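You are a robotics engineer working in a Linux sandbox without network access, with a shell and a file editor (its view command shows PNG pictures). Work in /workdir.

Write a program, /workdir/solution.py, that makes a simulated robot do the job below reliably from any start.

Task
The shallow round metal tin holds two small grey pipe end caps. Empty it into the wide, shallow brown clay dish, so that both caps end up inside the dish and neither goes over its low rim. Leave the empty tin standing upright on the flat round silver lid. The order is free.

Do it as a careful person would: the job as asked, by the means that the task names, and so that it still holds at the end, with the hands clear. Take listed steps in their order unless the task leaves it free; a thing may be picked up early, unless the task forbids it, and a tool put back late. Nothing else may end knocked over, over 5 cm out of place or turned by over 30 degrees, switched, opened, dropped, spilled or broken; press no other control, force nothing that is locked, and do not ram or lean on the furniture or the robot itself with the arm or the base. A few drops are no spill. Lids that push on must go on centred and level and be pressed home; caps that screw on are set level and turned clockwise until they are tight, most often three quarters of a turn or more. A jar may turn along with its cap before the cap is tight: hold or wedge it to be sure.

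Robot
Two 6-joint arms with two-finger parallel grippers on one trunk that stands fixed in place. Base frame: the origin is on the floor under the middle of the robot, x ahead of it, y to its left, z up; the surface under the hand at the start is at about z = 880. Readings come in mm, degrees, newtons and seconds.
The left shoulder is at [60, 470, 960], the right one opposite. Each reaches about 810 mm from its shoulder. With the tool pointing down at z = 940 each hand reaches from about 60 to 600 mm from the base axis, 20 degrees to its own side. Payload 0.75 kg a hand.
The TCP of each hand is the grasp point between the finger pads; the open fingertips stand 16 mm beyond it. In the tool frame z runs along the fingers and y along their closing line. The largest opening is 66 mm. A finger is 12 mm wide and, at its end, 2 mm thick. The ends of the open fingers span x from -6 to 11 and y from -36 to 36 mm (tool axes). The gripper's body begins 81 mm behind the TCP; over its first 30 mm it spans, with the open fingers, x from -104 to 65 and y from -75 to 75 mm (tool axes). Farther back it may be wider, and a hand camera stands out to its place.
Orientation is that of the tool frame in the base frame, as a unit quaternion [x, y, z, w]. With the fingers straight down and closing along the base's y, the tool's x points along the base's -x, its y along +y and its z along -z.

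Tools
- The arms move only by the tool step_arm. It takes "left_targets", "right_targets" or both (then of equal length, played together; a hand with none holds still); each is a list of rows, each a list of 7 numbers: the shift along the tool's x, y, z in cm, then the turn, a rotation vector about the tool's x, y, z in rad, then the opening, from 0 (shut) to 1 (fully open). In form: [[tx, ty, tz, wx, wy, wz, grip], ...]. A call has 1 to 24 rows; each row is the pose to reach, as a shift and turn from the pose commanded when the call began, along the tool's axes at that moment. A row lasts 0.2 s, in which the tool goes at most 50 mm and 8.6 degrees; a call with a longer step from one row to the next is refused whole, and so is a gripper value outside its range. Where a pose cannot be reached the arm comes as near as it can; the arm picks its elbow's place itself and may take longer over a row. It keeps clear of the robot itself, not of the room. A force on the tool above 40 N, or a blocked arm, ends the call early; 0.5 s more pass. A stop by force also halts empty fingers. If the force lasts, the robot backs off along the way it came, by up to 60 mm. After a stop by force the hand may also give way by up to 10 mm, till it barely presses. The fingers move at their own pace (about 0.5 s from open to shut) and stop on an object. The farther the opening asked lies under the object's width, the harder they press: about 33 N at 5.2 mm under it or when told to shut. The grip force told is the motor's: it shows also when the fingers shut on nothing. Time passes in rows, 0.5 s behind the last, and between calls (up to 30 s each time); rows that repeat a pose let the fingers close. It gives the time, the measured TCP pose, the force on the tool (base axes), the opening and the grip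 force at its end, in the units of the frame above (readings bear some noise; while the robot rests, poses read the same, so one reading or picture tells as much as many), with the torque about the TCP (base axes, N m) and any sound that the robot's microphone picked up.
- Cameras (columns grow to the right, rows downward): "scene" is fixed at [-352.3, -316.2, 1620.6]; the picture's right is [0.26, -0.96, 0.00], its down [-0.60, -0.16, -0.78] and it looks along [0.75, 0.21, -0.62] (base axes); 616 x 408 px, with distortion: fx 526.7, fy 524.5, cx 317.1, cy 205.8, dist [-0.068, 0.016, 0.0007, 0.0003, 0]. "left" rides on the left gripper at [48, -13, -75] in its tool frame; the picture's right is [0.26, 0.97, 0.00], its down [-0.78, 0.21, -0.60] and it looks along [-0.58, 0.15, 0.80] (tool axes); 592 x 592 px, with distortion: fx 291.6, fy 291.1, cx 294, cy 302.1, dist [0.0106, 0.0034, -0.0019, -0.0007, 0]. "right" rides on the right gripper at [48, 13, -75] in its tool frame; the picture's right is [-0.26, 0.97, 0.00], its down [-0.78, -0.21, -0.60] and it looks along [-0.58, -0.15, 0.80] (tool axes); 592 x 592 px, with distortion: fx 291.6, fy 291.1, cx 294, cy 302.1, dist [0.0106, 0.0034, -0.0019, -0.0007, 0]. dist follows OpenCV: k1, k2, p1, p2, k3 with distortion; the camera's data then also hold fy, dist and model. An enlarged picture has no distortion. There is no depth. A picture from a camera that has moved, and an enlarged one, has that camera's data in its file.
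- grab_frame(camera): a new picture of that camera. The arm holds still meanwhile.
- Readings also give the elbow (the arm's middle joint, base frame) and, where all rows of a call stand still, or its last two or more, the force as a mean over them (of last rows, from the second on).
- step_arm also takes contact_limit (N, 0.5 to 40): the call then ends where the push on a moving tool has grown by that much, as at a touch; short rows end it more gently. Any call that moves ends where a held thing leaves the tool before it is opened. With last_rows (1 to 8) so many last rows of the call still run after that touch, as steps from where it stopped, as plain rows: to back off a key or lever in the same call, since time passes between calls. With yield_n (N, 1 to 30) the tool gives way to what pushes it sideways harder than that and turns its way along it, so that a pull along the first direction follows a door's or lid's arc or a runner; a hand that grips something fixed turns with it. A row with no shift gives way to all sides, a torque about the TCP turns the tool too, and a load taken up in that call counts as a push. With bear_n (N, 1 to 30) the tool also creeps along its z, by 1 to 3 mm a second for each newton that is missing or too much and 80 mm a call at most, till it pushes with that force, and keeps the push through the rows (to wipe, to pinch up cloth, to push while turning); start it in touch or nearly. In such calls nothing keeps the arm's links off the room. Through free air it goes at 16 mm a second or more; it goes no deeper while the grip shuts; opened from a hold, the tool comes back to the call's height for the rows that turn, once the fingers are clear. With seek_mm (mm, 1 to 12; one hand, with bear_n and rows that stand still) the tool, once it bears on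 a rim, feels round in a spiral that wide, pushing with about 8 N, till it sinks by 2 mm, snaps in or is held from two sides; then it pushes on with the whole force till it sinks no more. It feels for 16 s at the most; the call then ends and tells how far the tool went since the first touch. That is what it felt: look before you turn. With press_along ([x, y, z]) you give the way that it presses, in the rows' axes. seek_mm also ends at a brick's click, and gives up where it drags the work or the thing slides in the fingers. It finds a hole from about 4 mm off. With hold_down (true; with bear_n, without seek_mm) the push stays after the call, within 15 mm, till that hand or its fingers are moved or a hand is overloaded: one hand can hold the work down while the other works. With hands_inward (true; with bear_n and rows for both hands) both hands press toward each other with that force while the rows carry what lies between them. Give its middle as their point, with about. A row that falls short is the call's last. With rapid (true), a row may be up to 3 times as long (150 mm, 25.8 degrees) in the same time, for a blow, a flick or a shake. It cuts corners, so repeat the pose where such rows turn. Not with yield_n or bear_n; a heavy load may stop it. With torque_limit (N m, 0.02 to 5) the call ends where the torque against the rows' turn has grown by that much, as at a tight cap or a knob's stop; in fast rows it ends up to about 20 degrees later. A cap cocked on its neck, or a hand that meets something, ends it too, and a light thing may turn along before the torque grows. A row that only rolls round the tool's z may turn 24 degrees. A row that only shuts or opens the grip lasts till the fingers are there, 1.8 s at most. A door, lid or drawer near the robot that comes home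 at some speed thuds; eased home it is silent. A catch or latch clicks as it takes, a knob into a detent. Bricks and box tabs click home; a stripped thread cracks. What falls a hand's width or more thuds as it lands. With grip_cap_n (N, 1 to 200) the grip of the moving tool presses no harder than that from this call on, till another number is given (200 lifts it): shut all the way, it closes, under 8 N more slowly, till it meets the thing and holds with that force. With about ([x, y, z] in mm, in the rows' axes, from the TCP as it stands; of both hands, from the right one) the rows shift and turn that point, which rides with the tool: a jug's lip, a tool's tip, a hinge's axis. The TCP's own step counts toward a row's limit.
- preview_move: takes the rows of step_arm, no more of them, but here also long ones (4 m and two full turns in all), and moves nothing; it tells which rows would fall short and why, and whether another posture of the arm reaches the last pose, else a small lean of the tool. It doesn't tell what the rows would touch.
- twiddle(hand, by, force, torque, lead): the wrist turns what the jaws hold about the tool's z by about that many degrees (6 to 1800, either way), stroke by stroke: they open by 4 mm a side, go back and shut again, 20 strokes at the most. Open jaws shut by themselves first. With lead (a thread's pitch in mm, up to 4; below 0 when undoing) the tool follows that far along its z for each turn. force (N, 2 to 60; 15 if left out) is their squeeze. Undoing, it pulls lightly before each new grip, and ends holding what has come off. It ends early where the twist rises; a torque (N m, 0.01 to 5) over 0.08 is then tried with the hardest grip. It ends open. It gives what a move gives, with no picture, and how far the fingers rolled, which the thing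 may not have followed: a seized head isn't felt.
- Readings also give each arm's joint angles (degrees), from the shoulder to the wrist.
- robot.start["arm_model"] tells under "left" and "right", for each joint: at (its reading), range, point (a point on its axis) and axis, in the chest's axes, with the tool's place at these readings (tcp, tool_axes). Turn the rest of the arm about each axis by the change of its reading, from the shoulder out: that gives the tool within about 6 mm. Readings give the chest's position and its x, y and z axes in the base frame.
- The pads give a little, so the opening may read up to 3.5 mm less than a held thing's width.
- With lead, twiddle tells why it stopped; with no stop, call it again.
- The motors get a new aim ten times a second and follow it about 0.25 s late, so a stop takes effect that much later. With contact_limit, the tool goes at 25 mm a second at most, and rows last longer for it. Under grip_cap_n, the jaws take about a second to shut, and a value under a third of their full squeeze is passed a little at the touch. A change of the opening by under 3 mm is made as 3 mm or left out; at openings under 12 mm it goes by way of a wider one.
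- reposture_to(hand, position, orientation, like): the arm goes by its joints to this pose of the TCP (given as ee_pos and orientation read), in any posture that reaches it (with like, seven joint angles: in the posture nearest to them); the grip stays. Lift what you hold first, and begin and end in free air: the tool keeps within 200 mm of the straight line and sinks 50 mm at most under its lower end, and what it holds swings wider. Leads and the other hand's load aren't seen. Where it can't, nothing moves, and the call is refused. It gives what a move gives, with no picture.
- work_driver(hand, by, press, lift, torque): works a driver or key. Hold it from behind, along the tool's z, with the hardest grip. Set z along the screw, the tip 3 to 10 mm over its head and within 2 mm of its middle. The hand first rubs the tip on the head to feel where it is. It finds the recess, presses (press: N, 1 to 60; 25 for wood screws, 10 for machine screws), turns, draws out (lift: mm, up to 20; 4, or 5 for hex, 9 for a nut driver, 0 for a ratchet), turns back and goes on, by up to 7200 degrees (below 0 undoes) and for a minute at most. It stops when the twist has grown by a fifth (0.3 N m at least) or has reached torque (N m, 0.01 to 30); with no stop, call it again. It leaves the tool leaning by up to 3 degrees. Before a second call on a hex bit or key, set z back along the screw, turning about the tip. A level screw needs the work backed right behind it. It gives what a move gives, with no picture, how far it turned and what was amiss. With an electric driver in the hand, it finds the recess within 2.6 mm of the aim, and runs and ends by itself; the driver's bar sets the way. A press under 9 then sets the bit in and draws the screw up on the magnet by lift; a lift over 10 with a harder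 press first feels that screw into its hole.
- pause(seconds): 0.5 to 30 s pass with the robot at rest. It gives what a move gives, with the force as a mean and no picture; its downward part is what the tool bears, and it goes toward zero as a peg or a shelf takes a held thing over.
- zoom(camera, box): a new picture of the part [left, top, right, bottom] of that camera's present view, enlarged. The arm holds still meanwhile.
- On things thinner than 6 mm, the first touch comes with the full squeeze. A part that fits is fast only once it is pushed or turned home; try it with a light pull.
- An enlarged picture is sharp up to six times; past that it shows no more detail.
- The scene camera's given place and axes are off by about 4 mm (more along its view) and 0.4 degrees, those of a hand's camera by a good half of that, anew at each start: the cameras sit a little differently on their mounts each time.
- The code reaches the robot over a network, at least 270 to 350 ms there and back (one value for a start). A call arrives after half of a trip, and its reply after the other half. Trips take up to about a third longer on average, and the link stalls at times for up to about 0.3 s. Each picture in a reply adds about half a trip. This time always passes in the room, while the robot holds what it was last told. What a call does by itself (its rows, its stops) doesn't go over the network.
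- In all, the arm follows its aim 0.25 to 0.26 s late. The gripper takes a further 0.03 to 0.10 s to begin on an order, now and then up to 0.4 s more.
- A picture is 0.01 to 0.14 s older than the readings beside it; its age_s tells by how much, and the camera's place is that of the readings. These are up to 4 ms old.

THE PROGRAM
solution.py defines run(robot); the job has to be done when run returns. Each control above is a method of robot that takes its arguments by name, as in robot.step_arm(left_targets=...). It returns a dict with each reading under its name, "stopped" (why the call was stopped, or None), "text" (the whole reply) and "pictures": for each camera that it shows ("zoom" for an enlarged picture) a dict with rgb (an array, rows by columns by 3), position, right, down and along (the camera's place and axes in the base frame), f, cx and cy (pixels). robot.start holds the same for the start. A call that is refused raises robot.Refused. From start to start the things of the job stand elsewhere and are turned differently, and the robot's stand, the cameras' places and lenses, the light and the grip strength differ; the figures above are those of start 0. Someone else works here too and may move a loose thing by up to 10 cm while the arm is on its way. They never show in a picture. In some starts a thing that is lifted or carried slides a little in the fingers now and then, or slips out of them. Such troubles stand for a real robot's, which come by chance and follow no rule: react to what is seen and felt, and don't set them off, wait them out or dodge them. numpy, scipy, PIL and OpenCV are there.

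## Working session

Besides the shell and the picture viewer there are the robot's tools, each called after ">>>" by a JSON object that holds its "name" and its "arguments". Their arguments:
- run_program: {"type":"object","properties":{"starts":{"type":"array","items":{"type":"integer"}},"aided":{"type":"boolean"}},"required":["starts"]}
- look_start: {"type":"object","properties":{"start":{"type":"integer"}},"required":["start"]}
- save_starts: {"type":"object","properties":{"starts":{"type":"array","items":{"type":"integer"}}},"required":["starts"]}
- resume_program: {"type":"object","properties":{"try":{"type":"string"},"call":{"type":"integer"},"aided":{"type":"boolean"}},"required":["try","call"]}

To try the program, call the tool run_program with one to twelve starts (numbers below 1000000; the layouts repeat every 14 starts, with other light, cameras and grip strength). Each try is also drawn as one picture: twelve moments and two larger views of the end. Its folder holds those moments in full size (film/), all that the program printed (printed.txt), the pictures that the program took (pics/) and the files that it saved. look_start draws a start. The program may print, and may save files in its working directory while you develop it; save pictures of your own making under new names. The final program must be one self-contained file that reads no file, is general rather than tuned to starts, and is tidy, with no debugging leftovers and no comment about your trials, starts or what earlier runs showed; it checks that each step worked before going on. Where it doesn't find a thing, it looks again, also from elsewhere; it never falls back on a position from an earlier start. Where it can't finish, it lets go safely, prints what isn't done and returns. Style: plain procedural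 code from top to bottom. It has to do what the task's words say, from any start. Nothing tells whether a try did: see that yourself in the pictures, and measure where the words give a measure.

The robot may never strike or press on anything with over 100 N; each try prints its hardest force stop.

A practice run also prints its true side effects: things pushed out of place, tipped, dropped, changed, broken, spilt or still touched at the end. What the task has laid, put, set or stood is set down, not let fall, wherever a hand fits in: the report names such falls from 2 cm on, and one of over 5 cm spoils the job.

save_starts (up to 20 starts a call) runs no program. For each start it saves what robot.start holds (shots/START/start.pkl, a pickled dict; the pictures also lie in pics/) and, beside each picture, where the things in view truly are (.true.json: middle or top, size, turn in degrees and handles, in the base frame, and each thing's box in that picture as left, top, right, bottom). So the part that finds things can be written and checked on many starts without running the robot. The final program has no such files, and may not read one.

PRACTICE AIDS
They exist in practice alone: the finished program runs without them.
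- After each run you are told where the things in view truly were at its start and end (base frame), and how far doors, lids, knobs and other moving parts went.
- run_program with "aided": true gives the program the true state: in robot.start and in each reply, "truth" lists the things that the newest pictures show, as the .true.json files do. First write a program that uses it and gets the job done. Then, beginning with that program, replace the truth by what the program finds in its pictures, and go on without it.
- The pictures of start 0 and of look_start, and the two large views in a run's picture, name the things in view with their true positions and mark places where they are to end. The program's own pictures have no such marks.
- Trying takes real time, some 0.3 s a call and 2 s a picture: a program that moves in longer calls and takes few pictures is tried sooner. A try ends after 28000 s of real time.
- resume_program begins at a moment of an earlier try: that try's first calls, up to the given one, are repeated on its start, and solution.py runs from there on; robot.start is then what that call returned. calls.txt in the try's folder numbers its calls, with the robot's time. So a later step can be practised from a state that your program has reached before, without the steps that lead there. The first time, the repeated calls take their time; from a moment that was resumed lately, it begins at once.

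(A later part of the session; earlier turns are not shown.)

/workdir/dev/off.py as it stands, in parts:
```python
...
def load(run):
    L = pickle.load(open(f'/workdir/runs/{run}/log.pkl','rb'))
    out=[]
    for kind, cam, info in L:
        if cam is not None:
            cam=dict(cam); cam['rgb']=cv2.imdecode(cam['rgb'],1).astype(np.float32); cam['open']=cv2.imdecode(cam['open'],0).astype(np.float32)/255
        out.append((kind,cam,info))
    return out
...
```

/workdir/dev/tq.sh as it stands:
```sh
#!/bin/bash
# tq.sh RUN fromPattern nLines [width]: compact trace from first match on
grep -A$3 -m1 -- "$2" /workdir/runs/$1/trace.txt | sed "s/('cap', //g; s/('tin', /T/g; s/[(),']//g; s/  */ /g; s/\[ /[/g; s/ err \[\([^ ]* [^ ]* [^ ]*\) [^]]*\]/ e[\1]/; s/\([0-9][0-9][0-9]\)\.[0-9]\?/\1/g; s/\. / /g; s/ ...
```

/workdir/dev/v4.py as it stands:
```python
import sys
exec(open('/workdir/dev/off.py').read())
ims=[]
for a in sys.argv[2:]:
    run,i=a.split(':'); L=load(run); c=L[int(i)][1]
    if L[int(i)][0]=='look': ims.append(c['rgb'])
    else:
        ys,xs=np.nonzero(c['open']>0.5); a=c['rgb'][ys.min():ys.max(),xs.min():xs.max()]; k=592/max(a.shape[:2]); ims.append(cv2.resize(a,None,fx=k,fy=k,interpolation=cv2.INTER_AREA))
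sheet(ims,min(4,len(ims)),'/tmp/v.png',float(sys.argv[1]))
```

View /tmp/v.png

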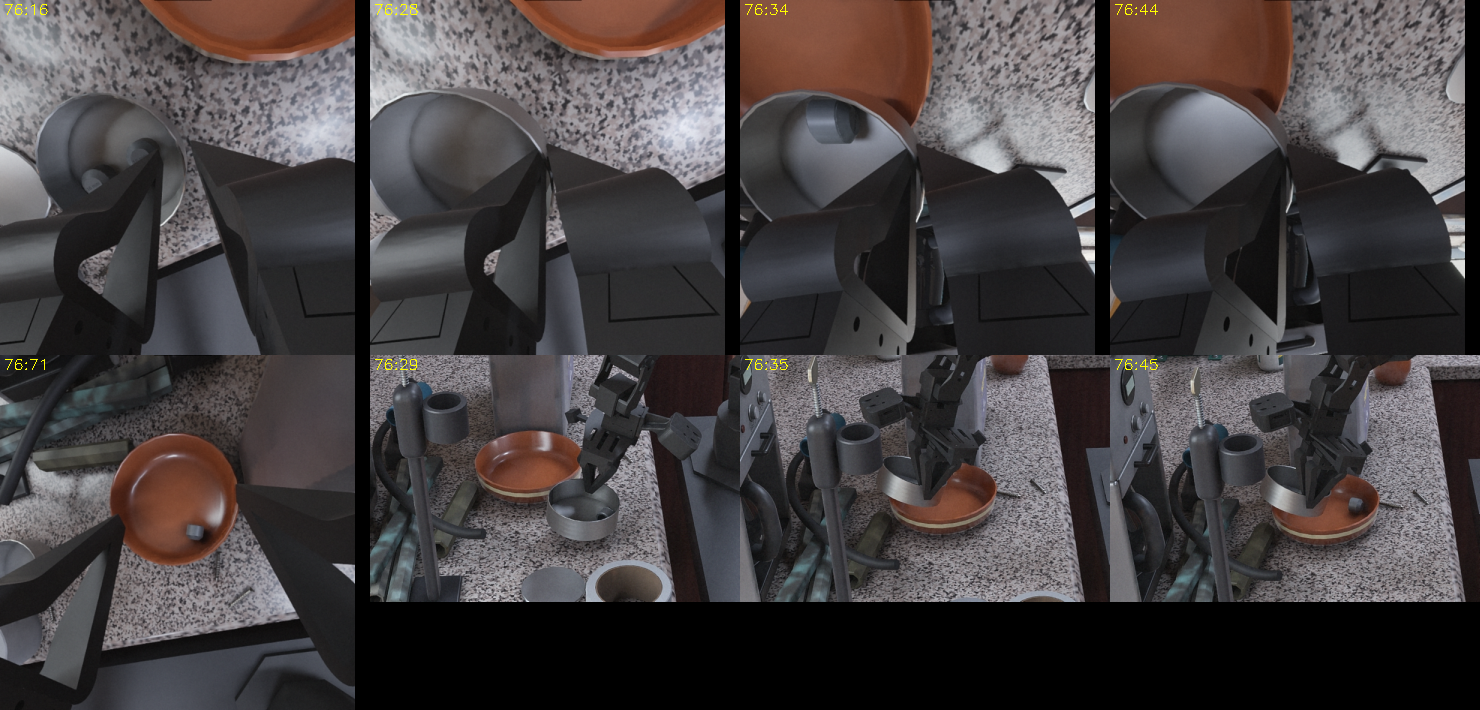

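>>> {"name": "run_program", "arguments": {"starts": [86,76,85,78], "aided": true}}

```text
start 86: the program ran to its end; ended at 127 s after 62 calls; force stops 0; side effects: none; picture: runs/033_start86/film.png
truly, at the start (base frame, mm): pipe end cap middle [560.0, -150.0, 893.0], turned -90.0 degrees; clay dish middle [560.0, -310.0, 898.0], turned -90.0 degrees; pipe end cap middle [560.0, -190.0, 893.0], turned -90.0 degrees; pad tin middle [560.0, -170.0, 895.0], turned -90.0 degrees; tin lid middle [543.0, -66.0, 882.0], turned -8.0 degrees; forty millimetre deck screw middle [418.0, -361.0, 883.0], turned -60.0 degrees; forty millimetre deck screw middle [466.0, -343.0, 883.0], turned -20.0 degrees; duct tape middle [436.0, -7.0, 905.0], turned -90.0 degrees; motor oil can middle [555.0, -515.0, 1047.0], turned -94.0 degrees; pole clamp middle [653.0, -55.0, 1059.0], turned -90.0 degrees
truly, at the end (base frame, mm): pipe end cap middle [585.0, -265.0, 893.0], turned 108.0 degrees; clay dish middle [560.0, -310.0, 898.0], turned -90.0 degrees; pipe end cap middle [519.0, -330.0, 893.0], turned -55.0 degrees; pad tin middle [542.0, -67.0, 899.0], turned -42.0 degrees; forty millimetre deck screw middle [412.0, -85.0, 883.0], turned -72.0 degrees; forty millimetre deck screw middle [418.0, -361.0, 883.0], turned -60.0 degrees; forty millimetre deck screw middle [455.0, -80.0, 883.0], turned -5.0 degrees; forty millimetre deck screw middle [466.0, -343.0, 883.0], turned -20.0 degrees; duct tape middle [436.0, -7.0, 905.0], turned -90.0 degrees; pole clamp middle [653.0, -55.0, 1059.0], turned -90.0 degrees; rusty nipple middle [659.0, -204.0, 894.0], turned -102.0 degrees; motor oil can middle [555.0, -515.0, 1047.0], turned -94.0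 degrees; drip emitter middle [596.0, 69.0, 890.0], turned -90.0 degrees
truly, parts that move: brew button slides from 0 (shut) to 4 (open) mm: -0 at the start, -0 to -0 on the way, -0 at the end; coffee maker stop button slides from 0 (shut) to 4 (open) mm: -0 at the start, -0 to -0 on the way, -0 at the end; coffee pad drawer slides from 0 (shut) to 95 (open) mm: 0 at the start, 0 to 0 on the way, 0 at the end

start 76: the program ran to its end; ended at 120 s after 59 calls; force stops 0; side effects: none; picture: runs/033_start76/film.png
truly, at the start (base frame, mm): pipe end cap middle [339.0, -200.0, 893.0], turned -92.0 degrees; clay dish middle [410.0, -360.0, 898.0], turned -90.0 degrees; pipe end cap middle [337.0, -240.0, 893.0], turned -92.0 degrees; pad tin middle [338.0, -220.0, 895.0], turned -92.0 degrees; tin lid middle [375.0, -116.0, 882.0], turned -90.0 degrees; tap spout middle [582.0, 519.0, 976.0], turned to -40.0 degrees (shut -60.0, open 60.0); forty millimetre deck screw middle [316.0, -393.0, 883.0], turned -20.0 degrees; forty millimetre deck screw middle [268.0, -411.0, 883.0], turned -60.0 degrees; motor oil can middle [405.0, -565.0, 1047.0], turned -94.0 degrees; forty millimetre deck screw middle [262.0, -135.0, 883.0], turned -72.0 degrees; forty millimetre deck screw middle [305.0, -130.0, 883.0], turned -5.0 degrees; rusty nipple middle [509.0, -254.0, 894.0], turned -102.0 degrees; tap lever middle [676.0, 422.0, 998.0], turned to -0.0 degrees (shut 0.0, open 30.0); pole clamp middle [503.0, -105.0, 1059.0], turned -90.0 degrees; coffee maker stop button middle [621.0, -280.0, 1112.0], slid to -0.0 (shut 0.0, open 4.0); brew button middle [623.0, -240.0, 1112.0], slid to -0.0 (shut 0.0, open 4.0)
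truly, at the end (base frame, mm): pipe end cap middle [385.0, -375.0, 893.0], turned 69.0 degrees; clay dish middle [410.0, -360.0, 898.0], turned -90.0 degrees; pipe end cap middle [363.0, -341.0, 893.0], turned 132.0 degrees; pad tin middle [373.0, -117.0, 899.0], turned -68.0 degrees; tap spout middle [582.0, 519.0, 976.0], turned to -40.0 degrees (shut -60.0, open 60.0); forty millimetre deck screw middle [262.0, -135.0, 883.0], turned -72.0 degrees; forty millimetre deck screw middle [305.0, -130.0, 883.0], turned -5.0 degrees; forty millimetre deck screw middle [316.0, -393.0, 883.0], turned -20.0 degrees; pole clamp middle [503.0, -105.0, 1059.0], turned -90.0 degrees; duct tape middle [286.0, -57.0, 905.0], turned -90.0 degrees; rusty nipple middle [509.0, -254.0, 894.0], turned -102.0 degrees; tap lever middle [676.0, 422.0, 998.0], turned to -0.0 degrees (shut 0.0, open 30.0); corroded flat bar middle [571.0, -240.0, 912.0], turned -102.0 degrees; brew button middle [623.0, -240.0, 1112.0], slid to -0.0 (shut 0.0, open 4.0); old pipe middle [564.0, -238.0, 892.0], turned -89.0 degrees; motor oil can middle [405.0, -565.0, 1047.0], turned -94.0 degrees
truly, parts that move: tap spout turns from -60 (shut) to 60 (open) degrees: -40 at the start, -40 to -40 on the way, -40 at the end; tap lever turns from 0 (shut) to 30 (open) degrees: -0 at the start, -0 to -0 on the way, -0 at the end; coffee maker stop button slides from 0 (shut) to 4 (open) mm: -0 at the start, -0 to -0 on the way, -0 at the end; brew button slides from 0 (shut) to 4 (open) mm: -0 at the start, -0 to -0 on the way, -0 at the end

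start 85: the program ran to its end; ended at 195 s after 97 calls; force stops 0; side effects: none; picture: runs/033_start85/film.png
truly, at the start (base frame, mm): pipe end cap middle [560.0, -150.0, 893.0], turned -90.0 degrees; clay dish middle [560.0, -310.0, 898.0], turned -90.0 degrees; pipe end cap middle [560.0, -190.0, 893.0], turned -90.0 degrees; pad tin middle [560.0, -170.0, 895.0], turned -90.0 degrees; tin lid middle [544.0, -63.0, 882.0], turned -1.0 degrees; motor oil can middle [555.0, -515.0, 1047.0], turned -94.0 degrees; forty millimetre deck screw middle [418.0, -361.0, 883.0], turned -60.0 degrees; forty millimetre deck screw middle [466.0, -343.0, 883.0], turned -20.0 degrees; tap spout middle [732.0, 569.0, 976.0], turned to -40.0 degrees (shut -60.0, open 60.0); sprinkler base middle [740.0, -393.0, 931.0], turned -90.0 degrees; black hose middle [738.0, -346.0, 913.0]; rusty nipple middle [659.0, -204.0, 894.0], turned -102.0 degrees; coffee maker stop button middle [771.0, -230.0, 1112.0], slid to -0.0 (shut 0.0, open 4.0); dirty clay cup middle [450.0, -780.0, 916.0], turned -90.0 degrees; brew button middle [773.0, -190.0, 1112.0], slid to -0.0 (shut 0.0, open 4.0); corroded flat bar middle [721.0, -190.0, 912.0], turned -102.0 degrees
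truly, at the end (base frame, mm): pipe end cap middle [587.0, -350.0, 893.0], turned 35.0 degrees; clay dish middle [560.0, -310.0, 898.0], turned -90.0 degrees; pipe end cap middle [512.0, -291.0, 893.0], turned 72.0 degrees; pad tin middle [545.0, -61.0, 899.0], turned -58.0 degrees; forty millimetre deck screw middle [412.0, -85.0, 883.0], turned -72.0 degrees; forty millimetre deck screw middle [418.0, -361.0, 883.0], turned -60.0 degrees; forty millimetre deck screw middle [455.0, -80.0, 883.0], turned -5.0 degrees; forty millimetre deck screw middle [466.0, -343.0, 883.0], turned -20.0 degrees; duct tape middle [436.0, -7.0, 905.0], turned -90.0 degrees; tap spout middle [732.0, 569.0, 976.0], turned to -40.0 degrees (shut -60.0, open 60.0); pole clamp middle [653.0, -55.0, 1059.0], turned -90.0 degrees; rusty nipple middle [659.0, -204.0, 894.0], turned -102.0 degrees; motor oil can middle [555.0, -515.0, 1047.0], turned -94.0 degrees; tap lever middle [826.0, 472.0, 998.0], turned to -0.0 degrees (shut 0.0, open 30.0); corroded flat bar middle [721.0, -190.0, 912.0], turned -102.0 degrees; drip emitter middle [596.0, 69.0, 890.0], turned -90.0 degrees
truly, parts that move: tap spout turns from -60 (shut) to 60 (open) degrees: -40 at the start, -40 to -40 on the way, -40 at the end; coffee maker stop button slides from 0 (shut) to 4 (open) mm: -0 at the start, -0 to -0 on the way, -0 at the end; brew button slides from 0 (shut) to 4 (open) mm: -0 at the start, -0 to -0 on the way, -0 at the end; tap lever turns from 0 (shut) to 30 (open) degrees: -0 at the start, -0 to -0 on the way, -0 at the end
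Setback: there is no way to reach it
Setback: there is no way to reach it

start 78: the program ran to its end; ended at 193 s after 83 calls; force stops 0; side effects: old pipe was pushed out of place; picture: runs/033_start78/film.png
truly, at the start (base frame, mm): pipe end cap middle [460.0, -150.0, 893.0], turned -90.0 degrees; clay dish middle [460.0, -310.0, 898.0], turned -90.0 degrees; pipe end cap middle [460.0, -190.0, 893.0], turned -90.0 degrees; pad tin middle [460.0, -170.0, 895.0], turned -90.0 degrees; tin lid middle [441.0, -9.0, 882.0], turned -179.0 degrees; motor oil can middle [455.0, -515.0, 1047.0], turned -94.0 degrees; forty millimetre deck screw middle [318.0, -361.0, 883.0], turned -60.0 degrees; forty millimetre deck screw middle [366.0, -343.0, 883.0], turned -20.0 degrees; coffee maker stop button middle [671.0, -230.0, 1112.0], slid to -0.0 (shut 0.0, open 4.0); forty millimetre deck screw middle [312.0, -85.0, 883.0], turned -72.0 degrees; forty millimetre deck screw middle [355.0, -80.0, 883.0], turned -5.0 degrees; brew button middle [673.0, -190.0, 1112.0], slid to -0.0 (shut 0.0, open 4.0); pole clamp middle [553.0, -55.0, 1059.0], turned -90.0 degrees; tap spout middle [632.0, 569.0, 976.0], turned to -40.0 degrees (shut -60.0, open 60.0); rusty nipple middle [559.0, -204.0, 894.0], turned -102.0 degrees; duct tape middle [336.0, -7.0, 905.0], turned -90.0 degrees
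truly, at the end (base frame, mm): pipe end cap middle [414.0, -307.0, 893.0], turned -103.0 degrees; clay dish middle [460.0, -310.0, 898.0], turned -90.0 degrees; pipe end cap middle [426.0, -335.0, 893.0], turned 146.0 degrees; pad tin middle [439.0, -10.0, 899.0], turned -124.0 degrees; forty millimetre deck screw middle [312.0, -85.0, 883.0], turned -72.0 degrees; forty millimetre deck screw middle [355.0, -80.0, 883.0], turned -5.0 degrees; forty millimetre deck screw middle [366.0, -343.0, 883.0], turned -20.0 degrees; forty millimetre deck screw middle [318.0, -361.0, 883.0], turned -60.0 degrees; duct tape middle [336.0, -7.0, 905.0], turned -90.0 degrees; pole clamp middle [553.0, -55.0, 1059.0], turned -90.0 degrees; rusty nipple middle [571.0, -207.0, 894.0], turned -101.0 degrees; motor oil can middle [455.0, -515.0, 1047.0], turned -94.0 degrees; corroded flat bar middle [621.0, -190.0, 912.0], turned -102.0 degrees; old pipe middle [614.0, -188.0, 892.0], turned -89.0 degrees; coffee maker stop button middle [671.0, -230.0, 1112.0], slid to -0.0 (shut 0.0, open 4.0); brew button middle [673.0, -190.0, 1112.0], slid to -0.0 (shut 0.0, open 4.0)
truly, parts that move: coffee maker stop button slides from 0 (shut) to 4 (open) mm: -0 at the start, -0 to -0 on the way, -0 at the end; brew button slides from 0 (shut) to 4 (open) mm: -0 at the start, -0 to -0 on the way, -0 at the end; tap spout turns from -60 (shut) to 60 (open) degrees: -40 at the start, -40 to -40 on the way, -40 at the end; coffee pad drawer slides from 0 (shut) to 95 (open) mm: 0 at the start, 0 to 0 on the way, 0 at the end
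Setback: the arm stopped in row 12 (right hand): the held thing left the tool; the commanded pose is now the measured one
```

```bash
cd /workdir; dev/tq.sh 033_start76 "== grip_tin" 14 135; echo ---; dev/tq.sh 033_start85 "== stand_on_lid" 34 135 | grep -v "^== seek"; echo ---; dev/tq.sh 033_start78 "== pour" 70 135 | grep -v "^== seek"
```

```text
== grip_tin t 20.2
 stance -18 lean 15
 move c10 t24 [315 -285 974] e[-0 1.4 2] op 49.9 Fz -2.0
 look #6 True [[339 -200 893] 0 [337 -240 893] 0 T[338 -220 895] 0]
 find tin 1 [330 -244 910 ] 1.75 next 0.35 moved 1 [T[338 -220 895] 0]
 move c12 t27 [316 -285 931] e[1 1.4 2.5] op 17.9 Fz 6.7
 move c13 t29 [316 -287 929] e[0.9 -0.2 0.1] op 17.9 Fz 5.4
 look #7 True [[339 -200 893] 0 [337 -240 893] 0 T[338 -220 895] 0]
 find tin 1 [330 -245 910 ] 1.45 next 0.19 moved 1 [T[338 -220 895] 0]
 move c15 t32 [315 -288 903] e[0.1 -0.2 1.3] op 17.6 Fz 13.3
 move c16 t34 [315 -288 903] e[0.4 -0.3 1.2] op 17.8 Fz 13.4
 move c18 t38 [315 -288 941 ] e[0 -0.5 -1.4] op 2.7 Fz -11.0
== pour t 38.4
 look #8 True [[339 -201 931] 1 [338 -241 930] 1 T[338 -222 933] 1]
 rim [0.23 0.69] mid [331 -247 932] tilt 0.7 [T[338 -222 933] 1]
---
== stand_on_lid t 75.1
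 SETBACK in stand_on_lid there is no way to reach it
== recover t 75.1
 move c37 t83 [583 -233 979] e[1.8 -0.7 6.2] op 2.4 Fz 2.4
 move c38 t87 [582 -232 978] e[0.4 0 4.9] op 2.4 Fz 3.9
 stance -6 lean 0
== set_down t 86.8
 move c39 t93 [442 -256 954 ] e[0.2 2.5 0.8] op 2.4 Fz 1.9
 move c40 t95 [441 -257 931] e[0 0.5 3] op 2.4 Fz 6.3
 look #15 True [[587 -350 893] 180 [512 -291 893] 180 T[455 -213 922] 2]
 rim [0.23 0.59] mid [448 -215 922] tilt 1.4 [T[455 -213 922] 2]
 held [3 0 0.3 -0.4 -15.4 -0.1]
 move c43 t99 [438 -257 916] e[-2.3 1.5 0.2] op 2.4 Fz 4.8
 move c44 t101 [439 -259 915 ] e[-1.1 -0.2 -1.3] op 2.4 Fz 2.6
 move c45 t102 [441 -258 911] e[0.8 0.5 -0.7] op 2.4 Fz 5.7
 move c46 t103 [441 -258 910] e[1.2 0.6 1.3] op 2.4 Fz 5.8
 move c47 t104 [442 -258 907] e[1.6 1 1.3] op 2.4 Fz 5.9
 move c48 t106 [442 -257 905 ] e[2.2 1.2 1.8] op 2.4 Fz 6.8
 move c49 t107 [443 -257 905] e[0.5 0.4 -0.9] op 2.4 Fz -2.8
 move c50 t108 [442 -258 906] e[-0.4 -0.3 -1.4] op 2.4 Fz -8.5
 move c52 t113 [440 -260 987] e[-2.7 -2.4 -1.4] op 26.5 Fz -6.8
== take_stock t 113
 stance -16 lean 37
 move c53 t116 [407 -221 1033] e[-1.4 -0.5 -1.7] op 66.0 Fz 1.4
 look #18 True [[587 -350 893] 180 [512 -291 893] 180 T[461 -210 895] 0]
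 rim [0.84 0.67] mid [455 -212 894] tilt 1.2 [T[461 -210 895] 0]
 rim [0.84 0.67] mid [454 -212 894] tilt 1.1 [T[461 -210 895] 0]
 rim [0.83 0.65] mid [454 -212 895] tilt 1.4 [T[461 -210 895] 0]
 find_fallen_tin True
 find lid 1 [537 -64.9 884 ] 1.97 next 0.12 moved 1 [lid [544 -63.0 882] 0]
 stance -31 lean 37
 move c56 t125 [506 -300 1034] e[-0.9 2.1 -0.4] op 66.0 Fz -4.8
 look #21 True [[587 -350 893] 180 [512 -291 893] 180 T[461 -210 895] 0]
---
== pour t 39.2
 look #8 True [[460 -153 936] 5 [459 -193 934] 5 T[461 -174 937] 5]
 rim [0.24 0.06] mid [463 -172 934] tilt 5.5 [T[461 -174 938] 5]
 held [5.9 -2.2 2.6 5.6 -0.1 0 ]
 find dish 2 [462 -309 917 ] 0.97 next 0.18 moved 0 [dish [460 -310 898] 0]
 move c22 t44 [426 -195 951] e[-0.3 1.4 0.7] op 3.8 Fz -9.6
 !! call 23 step_arm stopped in row 12 right hand: the held thing left the tool; the commanded pose is now the measured one {stopped in
 SETBACK in pour the arm stopped in row 12 right hand: the held thing left the tool; the commanded pose is now the measured one
== recover t 47.5
 move c25 t51 [461 -215 992] e[0.3 -1.1 2.3] op 25.9 Fz -8.2
== take_stock t 51.3
 stance -3 lean 37
 move c26 t57 [414 -284 1039] e[-0.6 -0.8 3.8] op 66.0 Fz 4.0
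 look #11 True [[520 -183 900] 25 [501 -173 898] 25 T[498 -201 913] 25]
 rim [0.32 0.3] mid [528 -156 895 ] tilt 8.0 [T[498 -201 913] 25]
 rim [0.37 0.25] mid [534 -169 903] tilt 10.5 [T[498 -201 913] 25]
 rim [0.25 0.31] mid [524 -165 922] tilt 17.5 [T[498 -201 913] 25]
 rim [0.4 0.32] mid [502 -203 900] tilt 12.0 [T[498 -201 913] 25]
 rim [0.38 0.25] mid [498 -204 908 ] tilt 8.1 [T[498 -201 913] 25]
 rim [0.55 0.4] mid [496 -203 919] tilt 25.7 [T[498 -201 913] 25]
 rim [0.4 0.32] mid [502 -203 900] tilt 12.0 [T[498 -201 913] 25]
 rim [0.38 0.25] mid [498 -204 908 ] tilt 8.1 [T[498 -201 913] 25]
 rim [0.55 0.4] mid [496 -203 919] tilt 25.7 [T[498 -201 913] 25]
 rim [0.4 0.32] mid [502 -203 900] tilt 12.0 [T[498 -201 913] 25]
 rim [0.38 0.25] mid [498 -204 908 ] tilt 8.1 [T[498 -201 913] 25]
 rim [0.55 0.4] mid [496 -203 919] tilt 25.7 [T[498 -201 913] 25]
 find_fallen_tin True
 find lid 1 [442 -8.6 884 ] 0.71 next 0.10 moved 1 [lid [441 -9.0 882] 0]
 stance -29 lean 37
 move c29 t80 [415 -305 1040] e[-1.7 0.4 5.6] op 66.0 Fz -5.1
 look #14 True [[520 -183 900] 25 [501 -173 898] 25 T[498 -201 913] 25]
 find dish 1 [462 -309 917 ] 1.59 next 0.19 moved 1 [dish [460 -310 898] 0]
 caps_in_dish 0
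 find lid 1 [444 -8.9 884 ] 1.36 next 0.10 moved 3 [lid [441 -9.0 882] 0]
 take_stock 2 False False
== grip_tin t 80.5
 stance 17 lean 22
 move c32 t87 [517 -211 1005] e[1.4 0.1 -1.1] op 51.0 Fz -8.7
 look #17 True [[520 -183 900] 25 [501 -173 898] 25 T[498 -201 913] 25]
 find tin 1 [502 -195 931] 1.58 next 0.25 moved 5 [T[498 -201 913] 25]
 move c34 t91 [515 -225 959 ] e[-0.1 1.6 -6.8] op 27.0 Fz -0.2
 move c35 t92 [515 -226 961] e[0.5 0.1 -4.6] op 18.0 Fz -5.2
 move c36 t93 [515 -227 966] e[0.3 0 0.6] op 18.0 Fz -1.3
 look #18 True [[520 -183 900] 25 [501 -173 898] 25 T[498 -201 913] 25]
 find tin 1 [502 -194 930] 1.30 next 0.23 moved 1 [T[498 -201 913] 25]
 move c38 t97 [511 -238 943] e[-0.9 -0.9 2.1] op 18.0 Fz 1.5
 move c39 t98 [511 -239 943] e[-0.8 -1 2.2] op 18.0 Fz 1.3
 move c40 t99 [511 -238 942] e[-1 -0.1 1.2] op 18.0 Fz -1.5
 move c42 t104 [513 -236 980 ] e[0.9 1.3 -1.3] op 4.0 Fz -8.2
== pour t 103
 look #19 True [[524 -184 937] 26 [504 -174 936] 26 T[502 -202 952] 26]
 rim [0.41 0.47] mid [504 -201 952 ] tilt 25.6 [T[502 -202 952] 26]
 held [4.8 -1.3 -5.1 0.9 1.8 -0 ]
 find dish 2 [462 -308 917 ] 0.97 next 0.19 moved 1 [dish [460 -310 898] 0]
 move c45 t108 [513 -237 987] e[1.1 0.2 -2.1] op 4.0 Fz -8.7
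 move c47 t115 [481 -233 973] e[-2.6 -0.4 -0.6] op 4.0 Fz -2.9
 look #21 True [[485 -299 946] 25 [505 -305 952] 25 T[500 -274 959] 25]
 rim [0.43 0.51] mid [501 -273 960] tilt 26.7 [T[500 -274 959] 25]
 held [5.9 -1.1 -4.3 0.1 3.6 -0 ]
 find dish 2 [461 -309 917 ] 1.58 next 0.32 moved 2 [dish [460 -310 898] 0]
 move c50 t121 [444 -250 966] e[-2.1 2.4 -0.4] op 4.0 Fz 7.9
 move c51 t125 [420 -269 982 ] e[1.3 -1.3 2.2] op 3.9 Fz 8.1
 move c53 t131 [480 -232 958] e[-1 1.9 -4.2] op 3.9 Fz -3.6
 move c54 t132 [481 -233 981] e[0.6 1.3 5.2] op 3.9 Fz -7.4
 look #23 True [[414 -307 893] 180 [426 -335 893] 180 T[501 -273 967] 25]
 rim [0.37 0.48] mid [502 -271 968] tilt 27.3 [T[501 -273 968] 26]
 held [5.6 -0.7 -4.3 0 0.1 -0 ]
== stand_on_lid t 132
 stance 20 lean 15
```

```bash
cd /workdir && python3 - <<'EOF'
exec(open('/workdir/dev/off.py').read())
L=load('033_start78')
last={}
for i,(k,c,info) in enumerate(L):
    if k=='stance': continue
    cur=[(t['name'][:9],[int(v) for v in t['centre']]) for t in info['truth'] or [] if any(w in t['name'] for w in ('nipple','old pipe','corroded'))]
    if i in (0,1,2,4,8,9,11,12,14,17,18,19,20,21,22,23,24) or i==len(L)-1: print(i,k,info['n'],cur)
print([t for t in L[2][2]['truth'] if 'nipple' in t['name'] or 'old' in t['name']])
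EOF
grep -E "held|op " runs/033_start85/trace.txt | sed -n 8,24p | sed "s/  */ /g; s/ err.*op/ op/" | cut -c1-100; python3 dev/v4.py 0.75 033_start78:4 033_start78:11 033_start78:18 033_start78:20
```

```text
0 scene 5 [('rusty nip', [559, -204, 894])]
1 look 5 [('rusty nip', [559, -204, 894])]
2 look 7 [('rusty nip', [559, -204, 894])]
4 look 10 [('rusty nip', [559, -204, 894]), ('corroded ', [621, -190, 912]), ('old pipe', [614, -188, 892]), ('corroded ', [641, -195, 891])]
8 look 20 [('rusty nip', [559, -204, 894]), ('old pipe', [614, -188, 892]), ('corroded ', [621, -190, 912]), ('corroded ', [641, -195, 891])]
9 scene 21 [('rusty nip', [559, -204, 894]), ('old pipe', [614, -188, 892]), ('corroded ', [621, -190, 912]), ('corroded ', [641, -195, 891])]
11 look 27 [('rusty nip', [559, -204, 894]), ('corroded ', [621, -190, 912]), ('old pipe', [614, -188, 892])]
12 scene 28 [('rusty nip', [559, -204, 894]), ('corroded ', [621, -190, 912]), ('old pipe', [614, -188, 892])]
14 look 30 [('rusty nip', [559, -204, 894]), ('corroded ', [621, -190, 912]), ('old pipe', [614, -188, 892])]
17 look 33 [('rusty nip', [559, -204, 894]), ('corroded ', [621, -190, 912]), ('old pipe', [614, -188, 892]), ('corroded ', [641, -195, 891])]
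18 look 37 [('rusty nip', [559, -204, 894]), ('corroded ', [621, -190, 912]), ('old pipe', [614, -188, 892]), ('corroded ', [641, -195, 891])]
19 look 43 [('rusty nip', [571, -207, 894]), ('corroded ', [621, -190, 912]), ('old pipe', [614, -188, 892]), ('corroded ', [641, -195, 891])]
20 scene 44 [('rusty nip', [571, -207, 894]), ('corroded ', [621, -190, 912]), ('old pipe', [614, -188, 892]), ('corroded ', [641, -195, 891])]
21 look 48 [('rusty nip', [571, -207, 894]), ('corroded ', [621, -190, 912]), ('old pipe', [614, -188, 892]), ('corroded ', [641, -195, 891])]
22 scene 49 [('rusty nip', [571, -207, 894]), ('corroded ', [621, -190, 912]), ('old pipe', [614, -188, 892]), ('corroded ', [641, -195, 891])]
23 look 55 [('rusty nip', [571, -207, 894]), ('corroded ', [621, -190, 912]), ('old pipe', [614, -188, 892]), ('corroded ', [641, -195, 891])]
24 scene 56 [('rusty nip', [571, -207, 894]), ('corroded ', [621, -190, 912]), ('old pipe', [614, -188, 892]), ('corroded ', [641, -195, 891])]
37 look 83 [('rusty nip', [571, -207, 894]), ('corroded ', [621, -190, 912]), ('old pipe', [614, -188, 892])]
[{'name': 'rusty nipple', 'centre': [559.0, -204.0, 894.0], 'size': [140.0, 30.0, 30.0], 'yaw': -102.0, 'tilt': 22, 'foot_top_z': [874.0, 913.0]}]
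 move c17 t38 [ 521.7 -201.2 907.2] op 18.0 Fz 6.3 q [ 36. 38. 63. -15. 76. -91.]
 move c18 t39 [ 521. -201.2 903.9] op 18.0 Fz 5.3 q [ 36. 38. 63. -15. 76. -91.]
 move c19 t40 [ 519.5 -199.9 900. ] op 18.0 Fz 2.2 q [ 36. 38. 63. -15. 76. -91.]
 move c20 t42 [ 518.8 -199.6 899.9] op 18.0 Fz -3.2 q [ 36. 38. 63. -15. 76. -91.]
 move c21 t43 [ 518.8 -200. 901.9] op 18.0 Fz -3.0 q [ 36. 38. 63. -15. 76. -91.]
 move c23 t47 [ 518.7 -199.6 940.3] op 4.1 Fz -10.0 q [ 36. 37. 58. -15. 82. -93.]
 held [ 4.8 0.1 1.9 0.8 0.1 -0. ]
 move c26 t52 [ 518.6 -198.8 947. ] op 4.1 Fz -9.0 q [ 36. 37. 57. -15. 83. -93.]
 move c27 t56 [ 582.5 -234.7 970.8] op 3.1 Fz 5.3 q [24. 40. 47. 1. 81. 0.]
 held [ 4.8 0.1 1.7 4.1 -6.8 0.2]
 move c30 t64 [ 543.9 -249.7 965.7] op 3.1 Fz 6.7 q [ 25. 15. 122. 1. -35. 0.]
 move c31 t68 [ 514.9 -261.6 1016.4] op 3.1 Fz 6.1 q [ 25. 24. 128. 1. -85. -1.]
 move c33 t74 [ 583.3 -234.9 956.5] op 2.4 Fz -5.3 q [24. 30. 68. 1. 59. 1.]
 move c34 t75 [ 581.2 -236. 975.8] op 2.4 Fz -9.7 q [24. 29. 66. 1. 61. 1.]
 held [ 1.8 -0.7 0.4 0.2 -15.3 0. ]
 move c37 t83 [ 583.4 -233.6 979.6] op 2.4 Fz 2.4 q [24. 29. 66. 1. 61. 1.]
 move c38 t87 [ 582. -232.9 978.4] op 2.4 Fz 3.9 q [24. 29. 66. 1. 61. 1.]
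```

View /tmp/v.png

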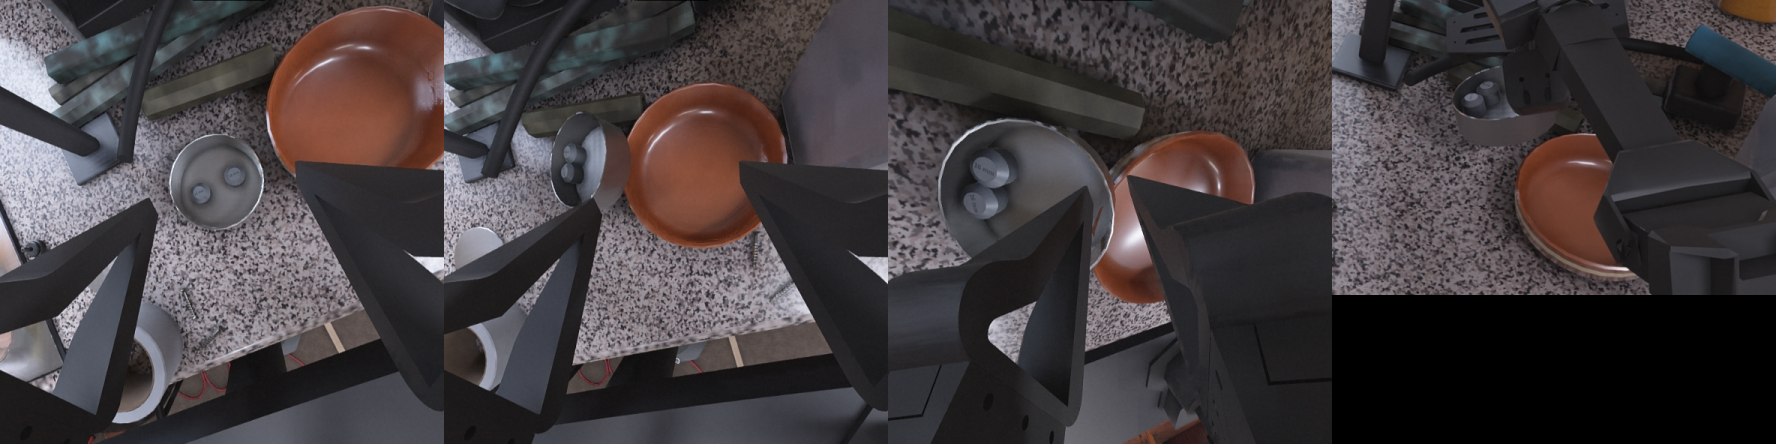

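```bash
cd /workdir; cat runs/032_start86/calls.txt | awk '{printf "%s:%s%s ", $1,$2,substr($4,1,1)}' | fold -w 200; echo; ls runs/032_start86/pics | grep png | tr '\n' ' '; ls runs/032_start86/film; python3 - <<'EOF'
import json,glob,numpy as np
for f in sorted(glob.glob('/workdir/runs/032_start86/pics/*_right.json')):
    if 'true' in f: continue
    d=json.load(open(f)); print(f[-14:-11], np.round(d['position']).tolist(), np.round(d['along'],2).tolist(), end=' | ')
EOF
dev/tq.sh 033_start86 "== grip_tin" 28 135 | grep -E "move|stance|held"
```

```text
1:0.4z 2:1.3z 3:2.3z 4:3.1z 5:10.6s 6:11.0g 7:18.1s 8:20.0s 9:20.4g 10:25.4s 11:25.7g 12:28.8s 13:30.0s 14:30.4g 15:33.4s 16:34.9s 17:36.1s 18:37.4s 19:39.9s 20:42.0s 21:42.3g 22:43.5z 23:46.6s 24:50.
2s 25:51.4s 26:56.6s 27:58.3s 28:58.7g 29:59.8z 30:62.8s 31:64.0s 32:65.3s 33:66.5s 34:67.8s 35:69.1s 36:70.3s 37:72.2s 38:74.2s 39:75.9s 40:77.5s 41:79.9s 42:80.2g 43:81.6z 44:88.5s 45:88.9g 46:90.4z
 47:97.2s 48:97.7g 49:100.7s 50:102.0s 51:103.2s 52:103.5g 53:106.7s 54:108.0s 55:110.4s 56:112.3s 57:112.6g 58:113.9z 59:116.7s 60:122.4s 61:122.7g 62:123.9z 63:128.4s 64:132.5s 65:134.4p 66:138.1s 6
7:139.5s 68:139.9g 69:141.1z 70:149.2s 71:149.5g 72:150.8z 73:155.3s 74:157.0s 75:157.4g 76:158.5z 77:161.4s 78:163.3s 79:164.8s 80:167.1s 81:167.4g 82:169.0z 83:175.6s 84:175.9g 85:177.6z 86:183.3s 8
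7:183.6g 88:186.6s 89:187.9s 90:188.2g 91:191.4s 92:192.7s 93:195.1s 94:196.9s 95:199.2s 96:199.6g 97:200.7z 98:204.6s 99:206.2s 100:206.6g 101:207.9z 102:211.0s 103:212.3s 104:213.5s 105:214.8s 106:2
16.1s 107:217.4s 108:218.6s 109:219.9s 110:221.1s 111:222.4s 112:224.3s 113:226.9s 114:228.8s 115:229.1g 116:230.5z 117:237.3s 118:237.6g 119:239.3z 120:242.4s 121:242.7g 
000_left.png 000_right.png 000_scene.png 001_zoom.png 002_zoom.png 003_zoom.png 004_zoom.png 007_right.png 011_right.png 014_right.png 017_right.png 027_right.png 028_zoom.png 036_right.png 037_zoom.png 054_right.png 055_zoom.png 058_right.png 059_zoom.png 062_right.png 067_right.png 073_right.png 074_zoom.png 078_right.png 079_zoom.png 087_right.png 089_zoom.png 092_right.png 093_zoom.png 096_right.png 098_zoom.png 104_right.png 105_zoom.png 107_right.png 109_zoom.png 111_right.png 115_right.png 122_right.png 123_zoom.png 126_right.png 127_zoom.png 143_right.png 144_zoom.png 147_right.png 148_zoom.png 150_right.png 00_0s.png
01_25s.png
02_36s.png
03_57s.png
04_74s.png
05_97s.png
06_110s.png
07_133s.png
08_157s.png
09_187s.png
10_208s.png
11_243s.png
000 [221.0, -219.0, 1246.0] [0.57, -0.16, -0.8] | 007 [221.0, -189.0, 1248.0] [0.57, -0.15, -0.8] | 011 [522.0, -217.0, 1112.0] [-0.05, 0.2, -0.98] | 014 [537.0, -234.0, 1055.0] [-0.13, 0.4, -0.91] | 017 [534.0, -236.0, 1013.0] [-0.12, 0.41, -0.9] | 027 [535.0, -236.0, 1026.0] [-0.13, 0.41, -0.9] | 036 [571.0, -126.0, 1012.0] [-0.4, 0.11, -0.91] | 054 [493.0, -100.0, 1120.0] [0.01, 0.18, -0.98] | 058 [502.0, -330.0, 1126.0] [0.08, 0.19, -0.98] | 062 [544.0, -136.0, 1061.0] [-0.16, 0.22, -0.96] | 067 [546.0, -137.0, 1018.0] [-0.16, 0.23, -0.96] | 073 [546.0, -137.0, 1029.0] [-0.16, 0.22, -0.96] | 078 [524.0, -257.0, 1035.0] [0.74, 0.18, -0.65] | 087 [521.0, -259.0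, 1034.0] [0.77, 0.17, -0.61] | 092 [464.0, -118.0, 1052.0] [-0.29, 0.16, -0.95] | 096 [548.0, -122.0, 1015.0] [-0.29, 0.16, -0.94] | 104 [495.0, -99.0, 1120.0] [0.01, 0.18, -0.98] | 107 [501.0, -322.0, 1118.0] [0.09, 0.17, -0.98] | 111 [585.0, -123.0, 1065.0] [-0.26, 0.13, -0.96] | 115 [585.0, -126.0, 1018.0] [-0.25, 0.12, -0.96] | 122 [481.0, -157.0, 1060.0] [-0.2, 0.2, -0.96] | 126 [563.0, -129.0, 1017.0] [-0.28, 0.18, -0.94] | 143 [495.0, -94.0, 1112.0] [0.01, 0.17, -0.99] | 147 [506.0, -322.0, 1120.0] [0.09, 0.17, -0.98] | 150 [290.0, -231.0, 1160.0] [0.08, 0.13, -0.99] |  stance -49 lean 15
 move c10 t27 [523 -207 972] e[0.6 1 -0.2] op 50.0 Fz -4.9
 find tin 1 [557 -180 910 ] 1.62 next 0.27 moved 0 [T[560 -170 895] 0]
 move c12 t30 [522 -207 925 ] e[0 1.1 -4.4] op 18.0 Fz 4.1
 move c13 t31 [521 -208 925] e[-1 -0.1 -3.6] op 18.0 Fz -8.5
 move c14 t33 [522 -208 930 ] e[-0 -0.1 0.6] op 18.0 Fz -4.5
 find tin 1 [557 -179 910 ] 1.66 next 0.24 moved 0 [T[560 -170 895] 0]
 move c16 t36 [522 -208 905 ] e[-0.1 -0.5 2.6] op 18.0 Fz 5.9
 move c17 t37 [522 -208 904] e[-0.3 -0.6 2.1] op 18.0 Fz 5.9
 move c18 t38 [521 -208 900] e[-0.9 -0.8 -2.3] op 18.0 Fz -2.1
 move c19 t40 [523 -207 902] e[0.5 0.5 0] op 18.0 Fz -1.7
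 move c21 t44 [522 -208 940] e[-0.2 -0.3 -2] op 3.0 Fz -9.3
 held [5.2 -0.1 3.3 3.1 0.2 -0 ]
 find dish 2 [557 -320 917 ] 1.05 next 0.20 moved 2 [dish [560 -310 898] 0]
 move c24 t48 [522 -207 952] e[1 0.7 3.5] op 3.0 Fz -8.9
 move c25 t53 [589 -246 965] e[1.1 -0.7 -3.7] op 3.0 Fz 2.2
 held [5 -2.2 3.8 3.7 -1.3 0 ]
 find dish 2 [556 -316 917 ] 1.04 next 0.30 moved 5 [dish [560 -310 898] 0]
 move c28 t59 [551 -256 965] e[-3.7 1 -0.6] op 3.0 Fz 7.3
 move c29 t63 [524 -270 1001 ] e[-0.5 -1.2 4.2] op 3.0 Fz -10.4
 move c31 t69 [585 -242 952] e[-1.9 1.7 -6.1] op 3.0 Fz -6.1
```

```bash
cd /workdir && cat > solution.py <<'EOF'
def run(robot):
    s = robot.start
    print(s['stopped'], s['right_ee_pos'], s['right_ft_force'], s['right_torque'], s['right_joint angles'], s['right_opening'])
    robot.grab_frame(camera='scene'); robot.grab_frame(camera='right')
    r = robot.pause(seconds=1); print(r['right_ft_force'])
EOF
```

```text
(no output)
```

>>> {"name": "resume_program", "arguments": {"try": "032_start86", "call": 24, "aided": true}}

```text
start 86: the program ran to its end; ended at 53 s after 3 calls; force stops 1, the hardest at 40 N; side effects: pad tin is still touched; picture: runs/034_start86/film.png
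truly, at the start (base frame, mm): pipe end cap middle [560.0, -150.0, 893.0], turned -90.0 degrees; clay dish middle [560.0, -310.0, 898.0], turned -90.0 degrees; pipe end cap middle [560.0, -190.0, 893.0], turned -90.0 degrees; pad tin middle [560.0, -170.0, 895.0], turned -90.0 degrees; tin lid middle [543.0, -66.0, 882.0], turned -8.0 degrees; forty millimetre deck screw middle [418.0, -361.0, 883.0], turned -60.0 degrees; forty millimetre deck screw middle [466.0, -343.0, 883.0], turned -20.0 degrees; duct tape middle [436.0, -7.0, 905.0], turned -90.0 degrees; motor oil can middle [555.0, -515.0, 1047.0], turned -94.0 degrees; pole clamp middle [653.0, -55.0, 1059.0], turned -90.0 degrees
truly, at the end (base frame, mm): pipe end cap middle [577.0, -273.0, 941.0], turned -173.0 degrees; clay dish middle [560.0, -310.0, 898.0], turned -90.0 degrees; pipe end cap middle [574.0, -247.0, 946.0], turned -176.0 degrees; pad tin middle [593.0, -247.0, 952.0], turned -177.0 degrees; tin lid middle [543.0, -66.0, 882.0], turned -8.0 degrees; rusty nipple middle [659.0, -204.0, 894.0], turned -102.0 degrees; corroded flat bar middle [721.0, -190.0, 912.0], turned -102.0 degrees; old pipe middle [714.0, -188.0, 892.0], turned -89.0 degrees; forty millimetre deck screw middle [455.0, -80.0, 883.0], turned -5.0 degrees; corroded pipe middle [741.0, -195.0, 891.0], turned -89.0 degrees; pole clamp middle [653.0, -55.0, 1059.0], turned -90.0 degrees; black hose middle [738.0, -346.0, 913.0]; duct tape middle [436.0, -7.0, 905.0], turned -90.0 degrees; sprinkler base middle [740.0, -393.0, 931.0], turned -90.0 degrees; brew button middle [773.0, -190.0, 1112.0], slid to -0.0 (shut 0.0, open 4.0); coffee jug middle [824.0, -179.0, 972.0], turned -122.0 degrees
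truly, parts that move: brew button slides from 0 (shut) to 4 (open) mm: -0 at the start, -0 to -0 on the way, -0 at the end; coffee maker stop button slides from 0 (shut) to 4 (open) mm: -0 at the start, -0 to -0 on the way, -0 at the end
stopped in row 13 (right hand): the force on the tool passed its limit at 40 N (the readings are from after the stop); the commanded pose is now the measured one [561.1, -220.2, 967.0] [-10.9, -3.7, -3.3] [0.01, 0.09, 0.0] [24.0, 49.0, 0.0, 30.8, 7.1, 100.6, -26.5] 3.2
[14.4, 6.3, 6.0]
```

```bash
cd /workdir && ls runs/034_start86/pics | grep png | tail -5; python3 - <<'EOF'
import cv2,glob,numpy as np
f=sorted(glob.glob('/workdir/runs/034_start86/pics/*_scene.png'))[-1]; g=sorted(glob.glob('/workdir/runs/034_start86/pics/*_right.png'))[-1]
a=cv2.imread(f); b=cv2.imread(g); film=cv2.imread('/workdir/runs/034_start86/film.png')[600:1000,:640]
a=cv2.resize(a,None,fx=400/a.shape[0],fy=400/a.shape[0]); b=cv2.resize(b,(400,400))
cv2.imwrite('/tmp/v.png',np.hstack([a,b,film]))
EOF
python3 - <<'EOF'
import re,glob,numpy as np
rows=[]
for f in glob.glob('/workdir/runs/0[23][0-9]_start*/texts.txt'):
    if int(f.split('/')[3][:3])<28: continue
    for blk in open(f).read().split('\n#')[1:]:
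        m=re.search(r'right_ft_force: \[(.*?)\]',blk); j=re.search(r'right_joint angles: \[(.*?)\]',blk)
        if m and j:
            F=np.array(eval(m.group(1))); q=np.array(eval(j.group(1))); rows.append((q[3],np.linalg.norm(F)))
r=np.array(rows)
for lo,hi in ((20,30),(30,35),(35,40),(40,45),(45,50),(50,60),(60,80),(80,140)):
    s=r[(r[:,0]>=lo)&(r[:,0]<hi),1]
    if len(s): print('elbow',lo,hi,len(s),'median %.0f  max %.0f'%(np.median(s),s.max()))
EOF
```

```text
033_scene.png
034_right.png
elbow 20 30 5 median 34  max 35
elbow 30 35 8 median 23  max 35
elbow 35 40 22 median 34  max 40
elbow 40 45 11 median 32  max 39
elbow 45 50 17 median 23  max 35
elbow 50 60 116 median 12  max 34
elbow 60 80 241 median 11  max 29
elbow 80 140 382 median 11  max 24
```

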